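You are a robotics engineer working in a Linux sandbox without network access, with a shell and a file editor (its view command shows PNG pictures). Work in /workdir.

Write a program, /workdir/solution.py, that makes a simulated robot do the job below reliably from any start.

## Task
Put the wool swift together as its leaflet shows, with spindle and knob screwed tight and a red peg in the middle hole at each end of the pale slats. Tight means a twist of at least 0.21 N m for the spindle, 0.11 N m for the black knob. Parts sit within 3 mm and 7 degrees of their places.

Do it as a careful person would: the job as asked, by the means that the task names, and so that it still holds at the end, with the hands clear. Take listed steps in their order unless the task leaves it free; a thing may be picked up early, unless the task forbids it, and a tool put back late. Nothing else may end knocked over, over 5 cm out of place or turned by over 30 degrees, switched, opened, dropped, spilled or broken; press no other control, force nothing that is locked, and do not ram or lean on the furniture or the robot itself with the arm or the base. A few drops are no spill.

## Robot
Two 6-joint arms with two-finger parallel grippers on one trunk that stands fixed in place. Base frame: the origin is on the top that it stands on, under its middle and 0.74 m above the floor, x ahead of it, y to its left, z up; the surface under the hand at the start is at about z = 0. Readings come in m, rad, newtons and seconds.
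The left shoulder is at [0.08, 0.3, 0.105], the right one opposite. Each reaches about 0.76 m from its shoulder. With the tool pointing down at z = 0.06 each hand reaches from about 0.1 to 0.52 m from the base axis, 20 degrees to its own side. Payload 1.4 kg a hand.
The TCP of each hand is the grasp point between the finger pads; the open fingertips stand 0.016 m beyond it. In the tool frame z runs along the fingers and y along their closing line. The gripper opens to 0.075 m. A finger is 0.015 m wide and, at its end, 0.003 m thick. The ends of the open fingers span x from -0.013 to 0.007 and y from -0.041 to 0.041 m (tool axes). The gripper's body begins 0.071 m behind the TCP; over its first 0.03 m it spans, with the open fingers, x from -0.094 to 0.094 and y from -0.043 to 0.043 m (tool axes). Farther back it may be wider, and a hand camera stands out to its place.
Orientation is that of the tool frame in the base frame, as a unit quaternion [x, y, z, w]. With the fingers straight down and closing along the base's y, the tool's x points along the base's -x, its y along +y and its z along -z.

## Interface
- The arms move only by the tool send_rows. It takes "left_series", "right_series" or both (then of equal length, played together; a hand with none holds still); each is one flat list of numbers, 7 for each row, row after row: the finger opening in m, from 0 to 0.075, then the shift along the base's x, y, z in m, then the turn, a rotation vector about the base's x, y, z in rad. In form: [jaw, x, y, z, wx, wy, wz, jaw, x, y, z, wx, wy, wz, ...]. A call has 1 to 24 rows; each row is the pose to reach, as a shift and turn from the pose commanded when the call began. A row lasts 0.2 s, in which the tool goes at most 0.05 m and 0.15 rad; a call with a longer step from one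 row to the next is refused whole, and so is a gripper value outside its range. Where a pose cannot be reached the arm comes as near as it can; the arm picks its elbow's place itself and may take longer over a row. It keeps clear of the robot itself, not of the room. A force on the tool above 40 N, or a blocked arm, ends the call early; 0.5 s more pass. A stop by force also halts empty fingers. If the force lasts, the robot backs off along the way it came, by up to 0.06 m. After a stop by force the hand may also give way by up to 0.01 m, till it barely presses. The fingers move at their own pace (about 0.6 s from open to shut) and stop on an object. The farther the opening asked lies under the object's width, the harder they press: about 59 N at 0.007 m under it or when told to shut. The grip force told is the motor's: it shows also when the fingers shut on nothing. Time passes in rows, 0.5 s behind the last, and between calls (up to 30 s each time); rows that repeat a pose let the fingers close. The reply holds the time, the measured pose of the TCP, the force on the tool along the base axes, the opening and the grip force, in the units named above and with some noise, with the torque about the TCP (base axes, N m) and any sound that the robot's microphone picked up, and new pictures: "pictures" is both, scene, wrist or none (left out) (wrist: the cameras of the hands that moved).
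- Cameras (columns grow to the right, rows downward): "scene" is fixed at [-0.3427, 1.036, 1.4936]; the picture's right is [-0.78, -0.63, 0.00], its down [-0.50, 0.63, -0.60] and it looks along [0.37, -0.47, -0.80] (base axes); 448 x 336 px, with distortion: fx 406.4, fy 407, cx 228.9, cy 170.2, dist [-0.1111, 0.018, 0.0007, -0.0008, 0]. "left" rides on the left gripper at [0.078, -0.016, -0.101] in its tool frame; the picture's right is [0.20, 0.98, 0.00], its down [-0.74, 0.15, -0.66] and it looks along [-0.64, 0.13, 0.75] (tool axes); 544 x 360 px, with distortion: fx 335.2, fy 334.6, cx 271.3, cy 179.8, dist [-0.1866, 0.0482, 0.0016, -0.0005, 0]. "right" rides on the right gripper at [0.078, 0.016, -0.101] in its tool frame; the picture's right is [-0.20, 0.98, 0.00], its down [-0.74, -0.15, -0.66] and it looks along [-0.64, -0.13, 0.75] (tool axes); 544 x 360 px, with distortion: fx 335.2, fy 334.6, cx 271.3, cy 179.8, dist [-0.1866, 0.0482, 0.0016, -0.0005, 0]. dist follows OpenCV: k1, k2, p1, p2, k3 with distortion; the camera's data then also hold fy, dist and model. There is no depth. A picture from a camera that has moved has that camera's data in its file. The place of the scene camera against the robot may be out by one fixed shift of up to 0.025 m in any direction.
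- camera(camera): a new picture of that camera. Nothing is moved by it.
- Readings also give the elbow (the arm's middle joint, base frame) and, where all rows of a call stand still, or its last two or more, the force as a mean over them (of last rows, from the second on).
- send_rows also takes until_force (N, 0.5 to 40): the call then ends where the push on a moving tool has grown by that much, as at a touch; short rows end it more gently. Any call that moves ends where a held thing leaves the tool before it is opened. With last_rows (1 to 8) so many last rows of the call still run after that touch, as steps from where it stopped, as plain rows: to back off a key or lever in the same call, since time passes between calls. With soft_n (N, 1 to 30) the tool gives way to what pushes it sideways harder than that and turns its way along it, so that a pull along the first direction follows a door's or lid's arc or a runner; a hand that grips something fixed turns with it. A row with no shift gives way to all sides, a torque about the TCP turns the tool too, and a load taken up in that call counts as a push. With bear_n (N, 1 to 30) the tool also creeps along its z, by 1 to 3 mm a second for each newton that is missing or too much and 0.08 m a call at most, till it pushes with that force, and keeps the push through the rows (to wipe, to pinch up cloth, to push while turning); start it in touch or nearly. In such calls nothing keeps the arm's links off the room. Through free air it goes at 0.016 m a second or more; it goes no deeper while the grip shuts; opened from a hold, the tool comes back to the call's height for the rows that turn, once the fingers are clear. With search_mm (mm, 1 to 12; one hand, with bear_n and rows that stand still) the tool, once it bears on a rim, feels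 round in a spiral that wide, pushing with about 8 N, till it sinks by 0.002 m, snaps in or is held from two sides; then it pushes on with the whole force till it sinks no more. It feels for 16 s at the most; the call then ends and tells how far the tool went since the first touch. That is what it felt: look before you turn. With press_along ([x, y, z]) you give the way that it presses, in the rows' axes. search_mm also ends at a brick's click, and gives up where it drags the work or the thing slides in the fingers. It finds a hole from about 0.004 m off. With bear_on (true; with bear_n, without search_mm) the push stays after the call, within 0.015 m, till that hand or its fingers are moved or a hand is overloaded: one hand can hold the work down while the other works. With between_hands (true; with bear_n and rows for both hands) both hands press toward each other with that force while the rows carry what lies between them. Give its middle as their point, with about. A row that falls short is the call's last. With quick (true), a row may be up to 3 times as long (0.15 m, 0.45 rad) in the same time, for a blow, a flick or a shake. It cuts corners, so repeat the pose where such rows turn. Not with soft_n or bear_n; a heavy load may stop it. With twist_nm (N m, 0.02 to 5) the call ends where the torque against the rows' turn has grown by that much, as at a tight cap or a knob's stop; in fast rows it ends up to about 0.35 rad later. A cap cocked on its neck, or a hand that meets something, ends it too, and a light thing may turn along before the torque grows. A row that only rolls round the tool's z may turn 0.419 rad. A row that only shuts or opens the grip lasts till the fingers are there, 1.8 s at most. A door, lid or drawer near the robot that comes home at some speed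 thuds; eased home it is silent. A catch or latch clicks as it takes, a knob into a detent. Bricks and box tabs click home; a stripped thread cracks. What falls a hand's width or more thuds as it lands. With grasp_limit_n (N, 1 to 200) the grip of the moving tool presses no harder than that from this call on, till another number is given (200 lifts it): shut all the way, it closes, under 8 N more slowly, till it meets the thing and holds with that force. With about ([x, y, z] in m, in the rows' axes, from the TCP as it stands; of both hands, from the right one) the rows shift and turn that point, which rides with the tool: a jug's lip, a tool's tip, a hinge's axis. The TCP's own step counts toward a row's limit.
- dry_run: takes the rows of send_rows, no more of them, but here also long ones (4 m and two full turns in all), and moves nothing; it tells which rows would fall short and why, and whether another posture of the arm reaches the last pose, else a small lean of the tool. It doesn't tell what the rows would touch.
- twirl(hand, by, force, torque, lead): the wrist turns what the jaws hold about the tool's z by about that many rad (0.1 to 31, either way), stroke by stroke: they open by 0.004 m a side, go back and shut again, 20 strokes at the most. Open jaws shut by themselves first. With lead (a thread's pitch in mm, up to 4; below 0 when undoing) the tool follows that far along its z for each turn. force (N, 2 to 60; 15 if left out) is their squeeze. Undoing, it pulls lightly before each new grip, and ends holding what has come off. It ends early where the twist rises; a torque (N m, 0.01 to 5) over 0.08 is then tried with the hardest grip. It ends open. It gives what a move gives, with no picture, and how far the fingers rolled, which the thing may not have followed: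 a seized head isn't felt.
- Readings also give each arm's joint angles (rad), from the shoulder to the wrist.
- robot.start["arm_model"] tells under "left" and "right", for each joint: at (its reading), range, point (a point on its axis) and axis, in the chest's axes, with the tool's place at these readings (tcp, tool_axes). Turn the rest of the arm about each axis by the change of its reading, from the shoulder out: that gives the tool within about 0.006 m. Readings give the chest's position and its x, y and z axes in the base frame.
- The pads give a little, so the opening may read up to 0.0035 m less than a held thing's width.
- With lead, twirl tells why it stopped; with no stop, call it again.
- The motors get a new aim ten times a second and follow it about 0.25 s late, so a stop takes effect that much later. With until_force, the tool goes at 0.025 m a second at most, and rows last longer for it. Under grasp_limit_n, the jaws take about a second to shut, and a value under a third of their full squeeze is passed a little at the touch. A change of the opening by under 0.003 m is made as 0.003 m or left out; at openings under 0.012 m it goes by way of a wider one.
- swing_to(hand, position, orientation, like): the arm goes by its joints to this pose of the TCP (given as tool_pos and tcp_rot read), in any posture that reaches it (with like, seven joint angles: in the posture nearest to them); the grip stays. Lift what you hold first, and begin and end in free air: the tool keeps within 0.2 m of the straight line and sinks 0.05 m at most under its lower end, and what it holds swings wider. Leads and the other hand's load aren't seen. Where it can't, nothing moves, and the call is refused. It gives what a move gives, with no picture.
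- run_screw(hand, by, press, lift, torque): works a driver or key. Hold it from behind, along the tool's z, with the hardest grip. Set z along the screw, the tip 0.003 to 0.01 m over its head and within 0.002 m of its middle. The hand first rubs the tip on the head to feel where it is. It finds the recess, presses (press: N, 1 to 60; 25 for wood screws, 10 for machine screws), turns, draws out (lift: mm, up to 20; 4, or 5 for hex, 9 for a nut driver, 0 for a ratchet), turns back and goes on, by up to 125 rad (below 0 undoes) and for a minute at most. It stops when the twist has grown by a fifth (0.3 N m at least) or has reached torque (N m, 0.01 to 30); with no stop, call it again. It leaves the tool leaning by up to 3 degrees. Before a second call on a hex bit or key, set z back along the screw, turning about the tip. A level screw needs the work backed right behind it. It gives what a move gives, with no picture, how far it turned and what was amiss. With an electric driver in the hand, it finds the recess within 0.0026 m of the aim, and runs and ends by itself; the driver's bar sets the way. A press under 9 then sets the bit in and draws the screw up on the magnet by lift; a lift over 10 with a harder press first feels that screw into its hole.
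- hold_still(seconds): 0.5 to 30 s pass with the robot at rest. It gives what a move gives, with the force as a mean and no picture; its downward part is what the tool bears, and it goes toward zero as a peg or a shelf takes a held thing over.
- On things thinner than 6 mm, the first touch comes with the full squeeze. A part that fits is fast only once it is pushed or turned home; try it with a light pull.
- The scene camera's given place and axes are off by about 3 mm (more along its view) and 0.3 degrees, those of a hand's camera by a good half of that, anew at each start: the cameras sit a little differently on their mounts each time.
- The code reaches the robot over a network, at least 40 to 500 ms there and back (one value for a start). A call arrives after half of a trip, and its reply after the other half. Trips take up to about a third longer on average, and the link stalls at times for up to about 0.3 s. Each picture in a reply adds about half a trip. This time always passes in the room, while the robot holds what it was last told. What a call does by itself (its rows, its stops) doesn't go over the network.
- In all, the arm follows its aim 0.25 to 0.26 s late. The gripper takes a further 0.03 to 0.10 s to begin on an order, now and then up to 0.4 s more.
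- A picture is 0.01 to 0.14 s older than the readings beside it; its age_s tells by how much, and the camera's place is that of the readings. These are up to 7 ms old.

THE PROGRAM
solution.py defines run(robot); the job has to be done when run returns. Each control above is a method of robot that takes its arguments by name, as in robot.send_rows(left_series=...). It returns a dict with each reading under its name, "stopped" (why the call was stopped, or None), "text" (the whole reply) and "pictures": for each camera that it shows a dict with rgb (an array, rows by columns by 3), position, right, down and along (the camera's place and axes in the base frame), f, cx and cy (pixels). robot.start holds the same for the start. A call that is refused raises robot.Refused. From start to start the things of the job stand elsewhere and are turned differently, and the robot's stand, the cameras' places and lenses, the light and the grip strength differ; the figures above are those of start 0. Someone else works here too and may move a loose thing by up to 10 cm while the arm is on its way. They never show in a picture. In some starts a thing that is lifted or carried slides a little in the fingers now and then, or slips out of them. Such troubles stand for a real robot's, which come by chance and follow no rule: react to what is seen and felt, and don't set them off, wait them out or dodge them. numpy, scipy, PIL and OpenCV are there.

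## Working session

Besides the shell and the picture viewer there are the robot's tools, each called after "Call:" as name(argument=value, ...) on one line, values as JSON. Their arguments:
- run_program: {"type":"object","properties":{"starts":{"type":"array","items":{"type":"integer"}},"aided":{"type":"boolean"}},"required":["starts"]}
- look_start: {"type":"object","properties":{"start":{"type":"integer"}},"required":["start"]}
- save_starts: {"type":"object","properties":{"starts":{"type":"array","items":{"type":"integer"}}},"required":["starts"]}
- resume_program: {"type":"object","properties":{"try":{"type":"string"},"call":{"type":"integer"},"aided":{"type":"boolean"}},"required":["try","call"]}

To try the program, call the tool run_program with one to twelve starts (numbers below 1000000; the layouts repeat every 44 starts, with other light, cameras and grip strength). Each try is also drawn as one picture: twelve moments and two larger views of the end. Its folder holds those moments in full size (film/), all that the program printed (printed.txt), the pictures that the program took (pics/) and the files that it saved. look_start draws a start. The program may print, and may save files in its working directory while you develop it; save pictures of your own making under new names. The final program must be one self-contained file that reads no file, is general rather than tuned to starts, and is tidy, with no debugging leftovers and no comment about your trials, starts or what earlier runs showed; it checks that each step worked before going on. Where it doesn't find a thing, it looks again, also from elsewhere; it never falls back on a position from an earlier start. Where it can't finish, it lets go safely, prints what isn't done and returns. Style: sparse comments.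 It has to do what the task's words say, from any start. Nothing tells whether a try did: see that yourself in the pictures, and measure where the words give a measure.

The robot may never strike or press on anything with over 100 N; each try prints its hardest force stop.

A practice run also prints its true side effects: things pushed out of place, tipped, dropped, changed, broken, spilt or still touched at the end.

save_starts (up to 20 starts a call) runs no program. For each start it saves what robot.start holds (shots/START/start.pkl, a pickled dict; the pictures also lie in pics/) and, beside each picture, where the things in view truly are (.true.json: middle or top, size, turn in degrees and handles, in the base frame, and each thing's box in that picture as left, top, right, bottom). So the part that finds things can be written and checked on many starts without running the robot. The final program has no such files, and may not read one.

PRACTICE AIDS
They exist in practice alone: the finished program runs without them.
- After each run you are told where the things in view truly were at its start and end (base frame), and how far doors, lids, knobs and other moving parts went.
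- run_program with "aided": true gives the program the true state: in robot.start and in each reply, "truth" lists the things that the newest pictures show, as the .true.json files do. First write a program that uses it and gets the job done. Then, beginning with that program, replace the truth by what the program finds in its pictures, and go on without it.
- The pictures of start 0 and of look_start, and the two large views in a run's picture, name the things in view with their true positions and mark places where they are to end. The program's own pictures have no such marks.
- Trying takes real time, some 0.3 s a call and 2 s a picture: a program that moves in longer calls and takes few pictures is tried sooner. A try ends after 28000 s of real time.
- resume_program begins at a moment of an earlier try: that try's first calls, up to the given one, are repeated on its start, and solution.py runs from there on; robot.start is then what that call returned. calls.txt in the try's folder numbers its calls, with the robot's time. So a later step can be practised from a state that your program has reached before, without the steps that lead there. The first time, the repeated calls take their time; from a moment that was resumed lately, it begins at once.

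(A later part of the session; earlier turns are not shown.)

```bash
cd /workdir && cat src/07_plan.py src/08_motion.py
```

```text
# ---------------------------------------------------------------- planning

# Rows of balls across a finger: z, radius, the x of the rearmost, how many.
FINGER = [(14.4, 1.5, -4, 3), (8, 2, -10, 3), (0, 2.7, -17, 4), (-10, 3.8, -25, 5), (-22, 6.5, -34, 5),
          (-37, 9.5, -52, 5), (-57, 12, -84, 6)]
REACH = np.array([0.4, 0.4, 0.35, 0.25, 0.2, 0.17])


@functools.lru_cache
def hand_balls(side, gap):
    balls = [(x, s * (gap / MM / 2 + r), z, r + max(-z, 0) / 20) for s in (-1, 1)
             for z, r, back, n in FINGER for x in np.linspace(back, 6.5 - r, n)]
    balls += [(x, y, -80, 22) for x in (-77, -54, -31, -9) for y in (-30, 0, 30)]
    balls += [(-50, 0, -115, 42), (-44, 0, -165, 38), (80, -16 * side, -108, 23), (50, -12 * side, -114, 18),
              (18, -6 * side, -117, 20)]
    return np.array(balls) * MM


def lowest(T, balls):
    """The height of the lowest of some balls, for many poses."""
    return (T[:, 2, :3] @ balls[:, :3].T + T[:, 2, 3:] - balls[:, 3]).min(1)


def rest_posture(arm):
    return np.array([70 * DEG * arm.side, -0.1, -0.2, -0.25, 0, 0])


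class Space:
    """The obstacles for one arm, with the other as it stands or as it will be parked."""

    # The robot refuses to take its arms nearer to each other than about this.
    GUARD = 0.045

    def __init__(self, world, arm, but=(), extra=(), parked=False):
        self.arm, self.clutter, other = arm, world.clutter, world.other(arm)
        self.boxes = world.boxes(but) + STAND.placed() + list(extra)
        limbs = other.limbs(rest_posture(other) if parked else other.posture)
        self.boxes += HAND_CAMERA.placed(limbs[-1][1])
        limbs += [(HAND, raised(other.T, -0.04))] * bool(other.load and not parked)
        self.neighbour = [box for shape, T in limbs for box in shape.placed(T)]
        self.wall = world.leaflet.T[0, 3] + 0.195 if world.leaflet.known else 0.64

    def distance(self, P, boxes, radii=0.0, limit=0.07):
        d = self.wall - P[..., 0]
        if self.clutter is not None:
            cell = np.moveaxis((P - TABLE[0, 0] - Z * CELL) / (2 * CELL), -1, 0)
            d = np.minimum(d, ndimage.map_coordinates(self.clutter, cell, order=1, mode="nearest"))
        return np.minimum(d - radii, clearance(P, boxes, radii, limit))

    def room(self, q, balls, others=True, floor=0.0, limit=0.035):
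        """The least distance to an obstacle in each posture, for the arm and the balls at its tool."""
        F = self.arm.stand @ frames(self.arm.side, q)

        def at(i, points):
            return points @ F[:, i, :3, :3].transpose(0, 2, 1) + F[:, i, None, :3, 3]

        hand = at(6, balls[:, :3])
        links = np.hstack([at(2, np.outer([0, -0.06, -0.12], Z)), at(3, np.outer(np.arange(5) * -0.05, X))])
        P, radii = np.hstack([hand, links]), np.r_[balls[:, 3], np.full(8, 0.048)]
        d = np.minimum(self.distance(P, self.boxes, radii, limit), P[..., 2] - floor - radii)
        if others:
            d = np.minimum(d, clearance(P, self.neighbour, radii + self.GUARD * (radii > 0.0105), limit))
        own = clearance((hand - F[:, 2, None, :3, 3]) @ F[:, 2, :3, :3], UPPER_ARM.placed(), balls[:, 3], limit)
        feet = clearance(hand, GUARDED.placed(), balls[:, 3], limit)
        return np.hstack([d, own, feet]).min(1)

    def detours(self, ends, balls, scatter, rng, n=600):
        """Postures round about the way between two; they keep a load level and mostly low."""
        arm, t = self.arm, np.clip(rng.uniform(-0.08, 1.08, (n, 1)), 0, 1)
        tools = arm.stand @ forward(arm.side, ends)
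        via = ends[0] + t * (ends[1] - ends[0]) + rng.normal(0, scatter, (n, 6)) * rng.uniform(0, 1, (n, 1))
        T = arm.stand @ forward(arm.side, via)
        via += rng.uniform(0, 1, (n, 1)) * rng.uniform((0, -0.7, -0.4, 0, 0, 0), (0, 0, 0.2, 0.5, 0, 0), (n, 6))
        if arm.load:
            for tool, up in zip(T, unit((1 - t) * tools[0, 2, :3] + t * tools[1, 2, :3])):
                tool[:3, :3] = between(tool[:3, :3] @ up, Z) @ tool[:3, :3]
            floors = rng.choice([0.024, lowest(tools, balls).max() + 0.005], n)
            T[:, 2, 3] += floors + rng.exponential(0.2 * scatter, n) - lowest(T, balls)
            via = np.where(rng.random((n, 1)) > scatter - 0.15, arm.solve(T), via)
        exits = [T for step in (0.02, 0.04, 0.07) for T in (raised(tools, step), tools @ pose(-Z * step))]
        via = np.vstack([arm.solve(np.vstack(exits)), via])
        return via[arm.leeway(via) > 0.05]

    def route(self, goal, balls, rng):
        """Postures that lead to the goal in straight joint moves, as wide of things as its ends allow."""
        arm = self.arm
        ends = np.array([arm.posture, goal])
        tight = self.room(ends, balls) - 0.002

        def free(q):
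            away = norm((q[:, None] - ends) * REACH, axis=2)
            return self.room(q, balls) >= np.minimum((tight + 0.25 * np.maximum(away - 0.01, 0)).min(1), margin)

        @functools.cache
        def joined(a, b):
            q = np.linspace(a, b, 3 + int(norm(np.subtract(a, b) * REACH) / 0.008))
            return free(q[2::5]).all() and free(q).all()

        def height(q):
            T = arm.stand @ forward(arm.side, q) @ arm.load.local
            return (T[..., 2, :3] @ arm.load.shape.balls[:, :3].T + T[..., 2, 3:]).max(-1)

        for margin, scatter in ((0.02, 0.15), (0.02, 0.35), (0.013, 0.3), (0.009, 0.4), (0.006, 0.5)):
            joined.cache_clear()
            if not arm.load and joined(*map(tuple, ends)):
                return list(ends)
            via = self.detours(ends, balls, scatter, rng)
            nodes = np.vstack([ends, via[free(via)][:90]])
            costs = norm((nodes[:, None] - nodes) * REACH, axis=2)
            if arm.load:
                tops = height(nodes)
                costs *= 0.3 + (tops[:, None] + tops + 4 * height((nodes[:, None] + nodes) / 2)) / 0.3
            costs += 0.05
            for _ in range(700):
                lengths, onward = dijkstra(costs, indices=1, return_predecessors=True)
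                if np.isinf(lengths[0]):
                    break
                path = [0]
                while path[-1] != 1:
                    path.append(onward[path[-1]])
                for a, b in zip(path, path[1:]):
                    if not joined(tuple(nodes[a]), tuple(nodes[b])):
                        costs[a, b] = costs[b, a] = np.inf
                        break
                else:
                    return list(nodes[path])
        raise Blocked("there is no free way for the %s arm" % arm.name)


def vantages(world, arm, point, distance, but=()):
    """Postures from which the hand camera has a free view of a point, each with its cost and line of sight."""
    grid = np.array(list(itertools.product(np.arange(24) * np.pi / 12, (0.2, 0.45, 0.7, 0.9, 1.1),
                                           distance * np.array([1, 1.15, 1.3, 1.5, 1.8]))))
    tools = np.array([pose(R=downward(yaw, lean - 0.45)) for yaw, lean, _ in grid])
    sights = tools[:, :3, :3] @ arm.camera.local[:3, :3] @ unit(np.array([0, -0.25, 1]))
    eyes = point - sights * grid[:, 2:]
    tools[:, :3, 3] = eyes - tools[:, :3, :3] @ arm.camera.local[:3, 3]
    q = arm.solve(tools)
    ok = np.flatnonzero(arm.leeway(q) > 0.1)
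    ok = ok[Space(world, arm, [arm.load]).room(q[ok], hand_balls(arm.side, 0.075)) > 0.03] if len(ok) else ok
    solids = np.vstack([world.other(arm).solids()] + [body.shape.solids @ inv(body.T)
                                                      for body in world.bodies() if body not in but])
    around = point + np.vstack([AROUND[::2] * 0.012, (0, 0, 0), Z * 0.015])
    costs = [grid[i, 2] / distance + 3 * hidden(solids @ pose(eyes[i]), around - eyes[i], 0.002).mean()
             + 0.3 * abs(grid[i, 1] - 0.8) + 0.3 * norm((q[i] - arm.posture) * REACH) for i in ok]
    return [(costs[k], q[ok[k]], sights[ok[k]]) for k in np.argsort(costs)]


Grasp = namedtuple("Grasp", "tool width cost")
Hold = namedtuple("Hold", "cost arm grasp pick place gap parting")


@functools.cache
def grasps(shape):
    """Tool poses in a part's axes, with the width between the fingers and a cost."""
    def at(x, z, pitch, depth, width, cost, roll=0):
        R = turn(X * roll * DEG) @ downward(0, pitch)
        return Grasp(pose((x * MM, 0, z * MM), R) @ pose(-Z * depth * MM), width * MM, cost)

    if shape is DISC:
        return [at(0, z, pitch, 12, 40, 2 * abs(pitch - 0.1)) for pitch, z in
                ((0, 5.8), (0.2, 6.3), (0.4, 6.8), (0.6, 7), (0.8, 7), (1, 7), (-0.25, 6.8), (1.3, 4.5), (-1.2, 4.5))]
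    if shape is KNOB:
        return ([at(0, 19, pitch, 8, 32, 2 * min(abs(pitch), 1))
                 for pitch in (0, 0.2, 0.4, 0.6, 0.8, -0.3, -0.55, -0.8, 1.57, -1.57, 2.3, -2.3, 3.14)]
                + [at(0, 19, pitch, 8, 33, 2.5 + abs(pitch), roll) for pitch in (0, -0.3, 0.3) for roll in (-12, 12)])
    if shape is SPINDLE:
        return [at(0, z, pitch, depth, width, cost + 0.5 * abs(pitch - 0.3))
                for z, depth, width, cost in ((28, 6, 32, 0), (58, 8, 10, 1))
                for pitch in (-3, -2.5, -2, -1.57, -1.2, -1, -0.85, -0.7, -0.5, 0, 0.3, 0.5, 0.7, 0.85, 1, 1.2, 1.57, 2)]
    if shape is PEG:
        # The head is thicker than the shank, so it has to stay outside the fingers.
        return ([at(0, z, pitch, 2, 16, abs(z - 55) / 40 + abs(pitch + 0.6))
                 for z in (42, 55, 68) for pitch in (-0.4, -0.55, -0.7, -0.9, -1.15)]
                + [at(0, z, pitch, 10, 16, 1.5 + abs(abs(pitch) - 0.8)) for z, pitch in
                   ((60, -0.8), (60, -1.1), (60, -1.57), (35, -1.57), (80, -1.57), (45, 1.05), (60, 1.25), (70, 1.57))])
    return ([at(x, 9, pitch, 9.5 + 5 * abs(pitch), 34, cost + 1.5 * abs(pitch - 0.1))
             for x, cost in ((33, 0), (55, 0.6), (80, 2), (0, 0.5), (-45, 1.5)) for pitch in (0, 0.2, 0.4, 0.6, -0.25)]
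            + [at(x, 9, pitch, depth, width, abs(x) / 40 + 2 * pitch, roll) for x in (33, -33, 70) for pitch in (0, 0.4)
               for roll, depth, width in ((90, 19, 18), (-90, 19, 18), (180, 17, 34))])


def grasps_of(body):
    """The grasps of a part, and last the one that it is held in."""
    return grasps(body.shape) + ([body.parent.hold.grasp._replace(tool=inv(body.local))] if body.held else [])


def spins(shape, T):
    """The poses that a part cannot be told from T in; a lying one keeps a level y among them."""
    if not len(shape.flanks):
        return np.array([T, T @ flat(0, 0, np.pi)])
    return np.array([T @ flat(0, 0, np.arctan2(T[2, 1], T[2, 0]) + a) for a in np.arange(24) * np.pi / 12])


BACK, LIFT, HOVER = 0.04, 0.03, 0.015


def rate(space, body, T, lift):
    """For each grasp of a part at the pose T: the cost, tool pose and jaw opening of the best way to take it."""
    arm, options = space.arm, grasps_of(body)
    tools = spins(body.shape, T)[None] @ np.array([grasp.tool for grasp in options])[:, None]
    q = arm.solve(np.array([tools, tools @ pose(-Z * BACK / 2), tools @ pose(-Z * BACK),
                            raised(tools, lift / 2), raised(tools, lift)]))
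    leeways = arm.leeway(q).min(0)
    strain = 3 * ramp(leeways, 0.3, 0.05) + 0.15 * q[0, ..., 5] ** 2 + 0.8 * q[0, ..., 4] ** 2
    strain += 12 * np.maximum(norm(tools[..., :2, 3] - foot(arm.side)[:2], axis=-1) - 0.45, 0)
    strain[(leeways < 0.05) | (abs(tools[..., 2, 1]) > 0.95) | (tools[..., 2, 2] > 0.1)] = np.inf
    costs, gaps, each = np.full(leeways.shape, np.inf), np.zeros(leeways.shape), np.arange(len(options))
    ranks, widths = strain.argsort(1).argsort(1), np.array([grasp.width for grasp in options])
    near = copy.copy(space)
    near.boxes = space.boxes + body.shape.placed(T)
    for (first, last), width, (spare, cost) in itertools.product(
            ((0, 1), (1, 5), (5, 24)), set(widths), ((0.02, 0), (0.011, 0.8), (0.006, 2))):
        i, j = np.nonzero((ranks >= first) & (ranks < last) & (widths == width)[:, None]
                          & (costs.min(1)[:, None] > strain + cost + 0.5))
        balls = hand_balls(arm.side, width + spare)
        high = lowest(tools[i, j], balls) > 0.0005
        i, j = i[high], j[high]
        if len(i):
            room = np.vstack([near.room(q[:3, i, j].reshape(-1, 6), balls, True, -0.004, 0.006).reshape(3, -1),
                              space.room(q[3:, i, j].reshape(-1, 6), balls, True, -0.004, 0.006).reshape(2, -1)]).min(0)
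            total = np.where(room > 0.0012, strain[i, j] + cost + 4 * ramp(room, 0.005, 0), np.inf)
            gaps[i, j] = np.where(total < costs[i, j], width + spare, gaps[i, j])
            costs[i, j] = np.minimum(total, costs[i, j])
    best = costs.argmin(1)
    return costs[each, best], tools[each, best], gaps[each, best]


def ratings(world, body, T, lift=LIFT, gone=(), ghost=()):
    """Both arms' ratings of a part's grasps at T, with some bodies gone and some boxes added."""
    return [rate(Space(world, arm, [body, *gone], ghost, True), body, T, lift) for arm in world.arms]


def holds(world, body, picks, places):
    """The ways for either arm to take a part from one rated pose to another, the best first."""
    found = [Hold(pick[0][i] + place[0][i] + grasp.cost, arm, grasp, pick[1][i], place[1][i], pick[2][i], place[2][i])
             for arm, pick, place in zip(world.arms, picks, places) for i, grasp in enumerate(grasps_of(body))]
    return sorted((hold for hold in found if np.isfinite(hold.cost)), key=lambda hold: hold.cost)


def cheapest(found):
    return found[0].cost if found else np.inf


def stroke(space, grip):
    """The widest clockwise sweep of headings, up to half a turn, in which a hand can grip a point from above."""
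    arm = space.arm
    yaws = np.arctan2(*(grip - foot(arm.side))[1::-1]) + np.linspace(1.85, -1.85, 38)
    tools = np.array([pose(grip, downward(yaw)) for yaw in yaws])
    q = arm.solve(tools)
    ok = (arm.leeway(q) > 0.09) & (arm.leeway(arm.solve(raised(tools, 0.006))) > 0.06)
    if ok.any():
        ok[ok] = space.room(q[ok], hand_balls(arm.side, 0.056)) > 0.003
    runs = [yaws[part] for part, in ndimage.find_objects(ndimage.label(ok)[0])]
    run = max(runs, key=len, default=yaws[:1])
    spare = max(len(run) - 32, 0) // 2
    return run[spare], run[spare:spare + 32][-1]
# ---------------------------------------------------------------- moving

class Driver:
    """Sends the arms along paths of true postures, leading each joint by what its friction holds back."""

    SAG = np.array([0, 6, 2, 0, 0, 0]) * MM
    DRAG = np.array([7, 14, 13, 12, 11, 11]) * MM
    STIFFNESS = np.array([80, 80, 80, 10, 10, 10])

    def __init__(self, robot, world):
        self.robot, self.world = robot, world
        for arm in world.arms:
            arm.jaw, arm.drag = 0.075, self.DRAG.copy()
            arm.doubt = np.tile(np.diag([0.0, 0.003 ** 2]), (6, 1, 1))
            self.relax(arm)

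    def call(self, name, **options):
        try:
            reply = getattr(self.robot, name)(**options)
        except self.robot.Refused as refusal:
            raise Trouble("the robot refused a move: %s" % refusal) from None
        self.world.read(reply)
        return reply

    def look(self, arm):
        picture = self.robot.camera(camera=arm.name)["pictures"][arm.name]
        return self.world.develop(arm, picture)

    def aims(self, arm, postures, push=0.0):
        """The commands that take the joints through some postures, and how far each ran since it turned."""
        aims, run, last = [], np.zeros(6), arm.q
        for posture, push in zip(postures, np.broadcast_to(push, len(postures))):
            step = posture - arm.bend(posture - arm.posture + arm.q) - last
            step *= abs(step) > 0.001
            run, last = step + run * (run * step >= 0), last + step
            bearing = push and push * jacobian(arm.side, last, forward(arm.side, last)[:3, 3])[2] / self.STIFFNESS
            aims.append(np.clip(last - self.SAG + arm.drag * np.sign(run) - bearing, LOW + 0.03, HIGH - 0.03))
        return aims, run

    def send(self, aims, **options):
        """Plays rows of commanded postures, for one arm or both; returns the reply and whether all ran."""
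        paths = np.array([[arm.aim, *rows] for arm, rows in aims.items()]).transpose(1, 0, 2)
        rows, pace = [], 0.3 if options.get("quick") else 0.8
        for a, b in zip(paths, paths[1:]):
            n = int(max(self.strides(arm.side, *ends) for arm, *ends in zip(aims, a, b)) * pace) + 1
            rows += list(np.linspace(a, b, n + 1)[1:])
        for first in range(0, len(rows), 24):
            series = {}
            for arm, path in zip(aims, np.array(rows[first:first + 24]).transpose(1, 0, 2)):
                start, arm.aim = forward(arm.side, arm.aim), path[-1]
                series[arm.name + "_series"] = [
                    float(v) for T in forward(arm.side, path)
                    for v in (arm.jaw, *(T - start)[:3, 3], *rotvec(T[:3, :3] @ start[:3, :3].T))]
            reply = self.call("send_rows", **series, **options)
            if reply["stopped"] or "out of reach" in reply["text"]:
                for arm in aims:
                    self.relax(arm)
                return reply, False
        return reply, True

    @staticmethod
    def strides(side, a, b):
        """How many rows a straight joint move takes at a brisk pace."""
        T = forward(side, np.linspace(a, b, 9))
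        turns = norm(rotvec(T[1:, :3, :3] @ T[:-1, :3, :3].transpose(0, 2, 1)), axis=1)
        return 8 * max(norm(np.diff(T[:, :3, 3], axis=0), axis=1).max() / 0.038, turns.max() / 0.115)

    def relax(self, arm):
        """Takes the command to be where the arm rests, when it is not known."""
        arm.aim = arm.q - self.SAG
        arm.doubt[:, 0, 0] += 0.015 ** 2

    def follow(self, paths, touching=False, push=0.0, **options):
        """Moves along rows of postures; in the air it learns from where the joints come to rest."""
        plans = {arm: self.aims(arm, path, push) for arm, path in paths.items()}
        before = {arm: arm.q for arm in paths}
        reply, done = self.send({arm: aims + aims[-1:] for arm, (aims, _) in plans.items()}, **options)
        if not done:
            raise Stopped(reply["stopped"] or "a pose was out of reach")
        for arm, (aims, run) in plans.items():
            way = np.sign(run) * (abs(run) > 0.009)
            arm.miss, arm.way = arm.q - (aims[-1] + self.SAG - arm.drag * way), way
            if not touching:
                gone = min(norm(arm.q - before[arm]), 1)
                P = arm.doubt + np.diag([0.0007 ** 2 + 0.012 ** 2 * gone, 0.003 ** 2 * gone])
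                H = np.c_[abs(way), -way]
                PH = np.einsum("nij,nj->ni", P, H)
                K = PH / ((PH * H).sum(1) + 0.0025 ** 2 + (0.004 * gone) ** 2)[:, None]
                arm.doubt = P - K[:, :, None] * PH[:, None]
                arm.aim = arm.aim + K[:, 0] * arm.miss
                arm.drag = np.clip(arm.drag + K[:, 1] * arm.miss, 0.003, 0.03)
        return reply

    def paced(self, sides, corners, speed=1.0):
        """Rows along straight joint moves, easing in and out of each, for one or more arms at once."""
        rows = []
        for a, b in zip(corners, corners[1:]):
            n = int(max(map(self.strides, sides, a, b)) / speed) + 2
            pace = np.minimum(np.minimum(np.arange(n) + 1, n - np.arange(n)) / 2, 1)
            rows += [np.add(a, t * np.subtract(b, a)) for t in np.cumsum(pace) / pace.sum()]
        return np.array(rows).transpose(1, 0, 2)

    def swing(self, goals):
        arms = list(goals)
        rows = self.paced([arm.side for arm in arms], [[arm.posture for arm in arms], list(goals.values())])
        self.follow(dict(zip(arms, rows)))

    def balls(self, arm):
        balls = hand_balls(arm.side, arm.gap if arm.load else max(arm.gap, arm.jaw))
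        if arm.load:
            held = arm.load.shape.balls
            balls = np.vstack([balls, np.c_[apply(arm.load.local, held[:, :3]), held[:, 3]]])
        return balls

    def posture(self, arm, T):
        q = arm.solve(T)
        if np.min(arm.leeway(q)) < 0:
            raise Trouble("the %s hand cannot reach that far" % arm.name)
        return q

    def travel(self, arm, goal):
        """Goes round the obstacles to a posture."""
        corners = Space(self.world, arm, [arm.load]).route(goal, self.balls(arm), self.world.rng)
        self.follow({arm: self.paced([arm.side], [[q] for q in corners], 0.8 if arm.load else 1)[0]})

    def straight(self, arm, T, step):
        shift, spin = (T - arm.T)[:3, 3], rotvec(T[:3, :3] @ arm.T[:3, :3].T)
        n = int(max(norm(shift) / step, norm(spin) / step / 4)) + 1
        return self.posture(arm, np.array([pose(arm.T[:3, 3] + shift * t, turn(spin * t) @ arm.T[:3, :3])
                                           for t in np.r_[np.arange(1, n), n - 0.25, n] / n]))

    def line(self, arm, T, step=0.012, **options):
        return self.follow({arm: self.straight(arm, T, step)}, **options)

    def jaws(self, arm, opening, **options):
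        arm.jaw = float(np.clip(opening, 0, 0.075))
        self.send({arm: [arm.aim]}, **options)
```

```bash
cd /workdir && cat src/05_world.py
```

```text
# ---------------------------------------------------------------- what is where

class Filter:
    """One Kalman filter over the errors of both arms, their cameras and every part."""

    def __init__(self):
        self.P, self.nodes = np.zeros((0, 0)), []

    def enter(self, node, cov):
        node.filter, node.at = self, slice(len(self.P), len(self.P) + len(cov))
        self.P = block_diag(self.P, cov)
        self.nodes.append(node)

    def relative(self, node, to):
        """The pose of a node in the axes of another or of the base, and how it depends on the errors."""
        if to is None:
            return node.T, node.gain()
        T = inv(to.T) @ node.T
        return T, node.gain() - adjoint(inv(T)) @ to.gain()

    def covariance(self, node, to):
        G = self.relative(node, to)[1]
        return G @ self.P @ G.T + 1e-12 * np.eye(6)

    def update(self, node, to, found, information):
        """Takes in a fit that has already weighed the prior against its information."""
        G = self.relative(node, to)[1]
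        PG, S = self.P @ G.T, self.covariance(node, to)
        for _ in range(2):
            step = PG @ np.linalg.solve(S, untwist(inv(self.relative(node, to)[0]) @ found))
            for other in self.nodes:
                other.shift(step[other.at])
        S = S + np.diag(spread(0.06, 0.04) ** 2)
        self.P = self.P - PG @ np.linalg.solve(np.eye(6) + information @ S, information) @ PG.T
        self.P = (self.P + self.P.T) / 2

    def expect(self, node, to, T, sd):
        """Takes in that a node has the pose T, as far as the deviations sd say."""
        now, information = self.relative(node, to)[0], np.diag(1 / np.square(sd))
        weight = information + np.linalg.inv(self.covariance(node, to))
        self.update(node, to, now @ twist(np.linalg.solve(weight, information @ untwist(inv(now) @ T))),
                    information)

    def mix(self, rows, G, noise=0.0):
        """Replaces some errors by a mix of the others, plus fresh noise."""
        F = np.eye(len(self.P))
        F[rows] = G
        self.P = F @ self.P @ F.T
        self.P[rows, rows] += noise


class Body:
    """A rigid thing that rests on the table, rides on another thing or is held in a hand."""

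    def __init__(self, filter, name, shape=None):
        self.name, self.shape = name, shape
        self.parent, self.local = None, np.eye(4)
        self.known, self.missed, self.seat = False, False, None
        filter.enter(self, np.zeros((6, 6)))

    @property
    def T(self):
        return self.local if self.parent is None else self.parent.T @ self.local

    @property
    def held(self):
        return isinstance(self.parent, Arm)

    @property
    def lost(self):
        return not self.held and (self.missed or not self.known)

    def gain(self):
        G = np.zeros((6, len(self.filter.P)))
        G[:, self.at] = np.eye(6)
        return G if self.parent is None else G + adjoint(inv(self.local)) @ self.parent.gain()

    def shift(self, step):
        self.local = self.local @ twist(step)

    def attach(self, parent):
        self.local, G = self.filter.relative(self, parent)
        self.parent = parent
        self.filter.mix(self.at, G)

    def loosen(self, sd, frame=None):
        """Adds doubt along and about the axes of a frame, or the base's axes through this body."""
        A = adjoint(inv(self.T) @ (pose(self.T[:3, 3]) if frame is None else frame))
        self.filter.P[self.at, self.at] += A * np.square(sd) @ A.T

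    def reset(self, parent, local, sd):
        self.parent, self.local, self.known, self.missed = parent, local, True, False
        self.filter.mix(self.at, 0)
        self.loosen(sd, parent and parent.T @ pose(local[:3, 3]))

    def root(self):
        return self.parent.root() if isinstance(self.parent, Body) else self


class Arm:
    """An arm whose true posture differs from its readings by errors that the cameras reveal."""

    # The errors: the foot's pose, then for each joint an offset, a scale, give under the
    # hand's weight, backlash, and a wobble that is new after each move.
    WOBBLE = np.array([3.0, 1.4, 0.8, 1.6, 2.2, 5.0]) * MM
    SPREAD = np.r_[1.5, 1.5, 2, 9, 9, 9, 7, 7, 7, 40, 40, 40, np.full(6, 5), 0, 1.5, 1.5, 10, 15, 10,
                   1.5, 0.5, 1.5, 1.5, 2.5, 3, WOBBLE / MM] * MM
    TYPICAL = {2: 0.002, 4: -0.013, 7: 0.007, 21: 0.006, 22: 0.01, 24: -0.003}

    def __init__(self, filter, name, start):
        self.name, self.side = name, SIDES[name]
        self.q = self.home = self.angles(start)
        # At the start the fingertips are nearly where they are read, whatever the angles' errors.
        tip, tied = forward(self.side, self.q)[:3, 3], np.eye(len(self.SPREAD))
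        tied[:3, 3:6] = np.cross(tip - foot(self.side), np.eye(3)).T
        tied[:3, 6:12] = -jacobian(self.side, self.q, tip)[:3]
        self.errors, self.play = tied[:, list(self.TYPICAL)] @ list(self.TYPICAL.values()), np.zeros(6)
        self.prior = tied * self.SPREAD ** 2 @ tied.T
        filter.enter(self, self.prior)
        self.camera, self.table_tone = Body(filter, name + " camera"), None
        self.load, self.hold = None, None

    def angles(self, reply):
        q = np.array(reply[self.name + "_joint angles"])[[0, 1, 3, 4, 5, 6]]
        q = (q - np.pi / 2 * np.array([0, 0, 1, 1, 1, 0])) * (-self.side, 1, 1, 1, self.side, self.side)
        tip = forward(self.side, q)[:3, 3]
        J = jacobian(self.side, q, tip)[:3]
        return q + J.T @ np.linalg.solve(J @ J.T + 0.01 * np.eye(3), reply[self.name + "_tool_pos"] - tip)

    def read(self, reply):
        q = self.angles(reply)
        self.play = np.clip(self.play + (q - self.q) / 0.004, -1, 1)
        kept, rows = np.exp(-abs(q - self.q) / 0.05), slice(self.at.stop - 6, self.at.stop)
        self.errors[-6:] *= kept
        self.filter.mix(rows, np.eye(len(self.filter.P))[rows] * kept[:, None],
                        np.diag(self.WOBBLE ** 2 * (1 - kept ** 2)))
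        self.q, self.gap = q, reply[self.name + "_finger_gap"]
        self.force, self.torque = reply[self.name + "_wrist_force"], reply[self.name + "_wrist_torque"]
        self.shift(0)

    def terms(self, q):
        weight = -12 * jacobian(self.side, q, apply(forward(self.side, q), (-0.04, 0, -0.13)))[2]
        return np.array([np.ones(6), q - self.home, weight, self.play, np.ones(6)])

    def bend(self, q):
        return (self.terms(q) * self.errors[6:].reshape(-1, 6)).sum(0)

    def shift(self, step):
        self.errors = self.errors + step
        self.stand = pose(foot(self.side)) @ twist(self.errors[:6]) @ pose(-foot(self.side))
        self.posture = self.q + self.bend(self.q)
        self.T, self.sensitivity = self.stand @ forward(self.side, self.posture), None

    def solve(self, T):
        return inverse(self.side, inv(self.stand) @ T)

    def leeway(self, q):
        return leeway(q - self.posture + self.q)

    def limbs(self, posture):
        F = self.stand @ frames(self.side, posture)
        return [(UPPER_ARM, F[2]), (FOREARM, F[3]), (HAND, F[6])]

    def solids(self):
        """What the arm hides from the other arm's camera."""
        (_, elbow), (_, wrist), _ = self.limbs(self.posture)
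        return np.vstack([UPPER_ARM.solids @ inv(elbow), FOREARM.solids @ inv(wrist),
                          np.vstack([HAND.solids[:2], hand_solids(self.gap)]) @ inv(self.T)])

    def gain(self):
        if self.sensitivity is None:
            T = forward(self.side, self.posture)
            J = adjoint(pose(R=T[:3, :3].T)) @ jacobian(self.side, self.posture, T[:3, 3])
            self.sensitivity = np.hstack([adjoint(inv(T) @ pose(foot(self.side)))]
                                         + [J * term for term in self.terms(self.q)])
        G = np.zeros((6, len(self.filter.P)))
        G[:, self.at] = self.sensitivity
        return G


FREE = 10.0
PUSH = np.array([0.005, 0.005, 0.0003, 0.003, 0.003, 0.04])
SLIDE = np.array([0.003, 0.0005, 0.003, 0.02, 0.08, 0.02])
ON_TABLE = np.array([0.02, 0.02, 0.0001, 0.001, 0.001, 0.1])


class World(Filter):
    """The arms and the things on the table, kept up to date from the hand cameras."""

    def __init__(self, start):
        super().__init__()
        self.rng = np.random.default_rng(0)
        self.arms = [Arm(self, name, start) for name in SIDES]
        self.base, self.cross = Body(self, "base slat", BASE), Body(self, "cross slat", CROSS)
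        self.lower, self.upper = Body(self, "lower pale slat", LOWER), Body(self, "upper pale slat", UPPER)
        self.spindle, self.knob = Body(self, "spindle", SPINDLE), Body(self, "knob", KNOB)
        self.discs = [Body(self, "disc", DISC) for _ in range(2)]
        self.pegs = [Body(self, "peg", PEG) for _ in range(4)]
        self.block, self.leaflet = Body(self, "block", BLOCK), Body(self, "leaflet", LEAFLET)
        self.heights, self.clutter = None, None
        self.trace = []  # dev
        self.read(start)
        for arm in self.arms:
            mount = inv(forward(arm.side, arm.q)) @ View(start["pictures"][arm.name]).given
            arm.camera.reset(arm, mount, np.zeros(6))
            arm.camera.loosen(np.r_[1.1 * MM, 1.1 * MM, 2.2 * MM, np.ones(3) * 0.2 * DEG], arm.camera.T)

    def read(self, reply):
        self.reply = reply
        for arm in self.arms:
            arm.read(reply)

    def moment(self):
        return self.reply, [arm.play for arm in self.arms]

    def recall(self, reply, plays):
        self.read(reply)
        for arm, arm.play in zip(self.arms, plays):
            arm.shift(0)

    def other(self, arm):
        return self.arms[arm is self.arms[0]]

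    def bodies(self):
        return [node for node in self.nodes
                if isinstance(node, Body) and node.shape and node.known and node.root().known]

    def boxes(self, but=()):
        return [box for body in self.bodies() if body not in but for box in body.shape.placed(body.T)]

    def tidy(self, body=None):
        """Takes a body that has turned up out of the clutter, and works out the distances to the rest."""
        if self.heights is not None:
            if body:
                self.heights[clearance(TABLE[::2, ::2], body.shape.placed(body.T)) < 0.025] = 0
            full = self.heights[..., None] >= np.arange(CELL / 2, 0.28, 2 * CELL)
            self.clutter = ndimage.distance_transform_edt(~full, 2 * CELL) - CELL

    def hiders(self, view, but=None):
        """The solids that may hide something in a view, in its camera's axes."""
        return np.vstack([view.hand] + [body.shape.solids @ inv(body.T) @ view.T
                                        for body in self.bodies() if body is not but])

    def develop(self, arm, picture):
        view = View(picture)
        view.arm, view.moment = arm, self.moment()
        self.situate(view)
        view.develop(view.T, self.hiders(view), arm.table_tone)
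        return view

    def situate(self, view):
        """Gives a view the present estimate of its camera's pose."""
        camera = view.arm.camera
        view.T, view.doubt = camera.T, self.covariance(camera, None)
        view.hand = np.vstack([hand_solids(view.arm.gap) @ camera.local, self.other(view.arm).solids() @ view.T])

    def gauge(self, view):
        """Places the camera on the hand by the outline of its empty fingers."""
        arm, camera = view.arm, view.arm.camera
        fit = match(view, fingers(arm.gap), inv(camera.local), self.covariance(arm, camera),
                    view.hand[:0], self.rng)
        if fit and fit.support > 0.7:
            self.update(arm, camera, fit.T, fit.information)
            self.situate(view)

    def jostle(self):
        """Allows for the swift having been pushed, and for its parts having shifted in their play."""
        self.base.loosen(PUSH / 3)
        for body in self.bodies():
            if body.seat:
                local = body.seat.local
                spin = heading(body.local) - heading(local) if body is self.lower else 0
                body.reset(body.parent, local @ flat(0, 0, spin), body.seat.play)

    def fit(self, view, body, offset=None):
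        """Fits a body within its doubt; an edge in front of its own colour need not show."""
        fit = match(view, body.shape, inv(view.T) @ body.T, self.covariance(body, view.arm.camera),
                    self.hiders(view, body), self.rng, offset)
        alike = [other.shape.solids @ inv(other.T) @ view.T for other in self.bodies()
                 if other is not body and other.shape.colour == body.shape.colour]
        if fit and alike:
            backed = hidden(np.vstack(alike), 1.3 * apply(fit.T, fit.E[:, :3]))
            fit.support = np.average(fit.hits, weights=(1 + fit.rim) * np.maximum(fit.hits, 1 - 0.7 * backed))
        return fit

    def spot(self, view, body):
        """Fits a body where it is believed to be, or nearby if it has been pushed or has slid in the fingers."""
        def loosen(share):
            self.P, link = firm.copy(), body
            while link is not root:
                link.loosen(link.seat.play * share if link.seat else spread(0.5, 1) * share)
                link = link.parent
            root.loosen(*((SLIDE * share, root.parent.T) if root.parent else (PUSH * share,)))

        fit, root, firm = self.fit(view, body), body.root(), self.P
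        if fit and fit.count > 40 and (fit.support < 0.8 or fit.surprise > 30) and body is not self.leaflet:
            loosen(1)
            again = self.fit(view, body)
            if again and again.support > 0.75 and again.tint > 0.5 and grade(again) > grade(fit) + 0.1:
                loosen(min(np.sqrt(again.surprise), 1))
                again = self.fit(view, body, untwist(inv(body.T) @ view.T @ again.T))
                if again:
                    again.moved = True  # dev
                    return again
            self.P = firm
        return fit

    def observe(self, view, but=()):
        """Fits all known things that the view should show, the plainest first; returns the good fits."""
        camera, waiting, seen = view.arm.camera, [], {}
        view.fits = {}  # dev
        self.situate(view)
        for body in self.bodies():
            T = inv(view.T) @ body.T
            if body not in but and view.shows(apply(T, body.shape.balls[:, :3]), -20).any():
                waiting.append((Sighting(view, body.shape, T, view.hand).count, body))
        view.missed = []
        for _, body in sorted(waiting, key=lambda entry: -entry[0]):
            fit = self.spot(view, body)
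            view.fits[body] = fit  # dev
            if (fit and fit.surprise < 50 - 32 * fit.vague
                    and fit.support > (0.55 + 0.28 * fit.vague if fit.tint > 0.4 else 0.8)):
                self.update(body, camera, fit.T, fit.information)
                view.T, seen[body], body.missed = camera.T, fit, False
            elif fit and fit.count > 40 and fit.share > 0.2 and fit.support < 0.5:
                view.missed.append(body)
                body.missed = True
        self.situate(view)
        return seen

    def reconcile(self, seen, sweeps):
        """Observes earlier views, the richest first, for what has not been seen in them yet."""
        def wealth(view):
            return sum(Sighting(view, body.shape, inv(view.T) @ body.T, view.hand).share ** 2
                       for body in self.bodies() if not len(body.shape.flanks) and body not in seen[view])

        now = self.moment()
        for view in sorted(seen, key=wealth, reverse=True) * sweeps:
            self.recall(*view.moment)
            seen[view].update(self.observe(view, seen[view]))
        for view in seen:
            self.recall(*view.moment)
            self.situate(view)
        self.recall(*now)

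    def distrust(self, view, seen):
        """Observes a view again, on the chance that the arm's errors are wrong and not all the missed things."""
        firm, missed = self.P.copy(), view.missed
        self.P[view.arm.at, view.arm.at] += view.arm.prior / 2
        for body in self.bodies():
            if body.parent is None:
                body.loosen(ON_TABLE / 4)
        found = self.observe(view, seen)
        if not found:
            self.P, view.missed = firm, missed
        return found
```

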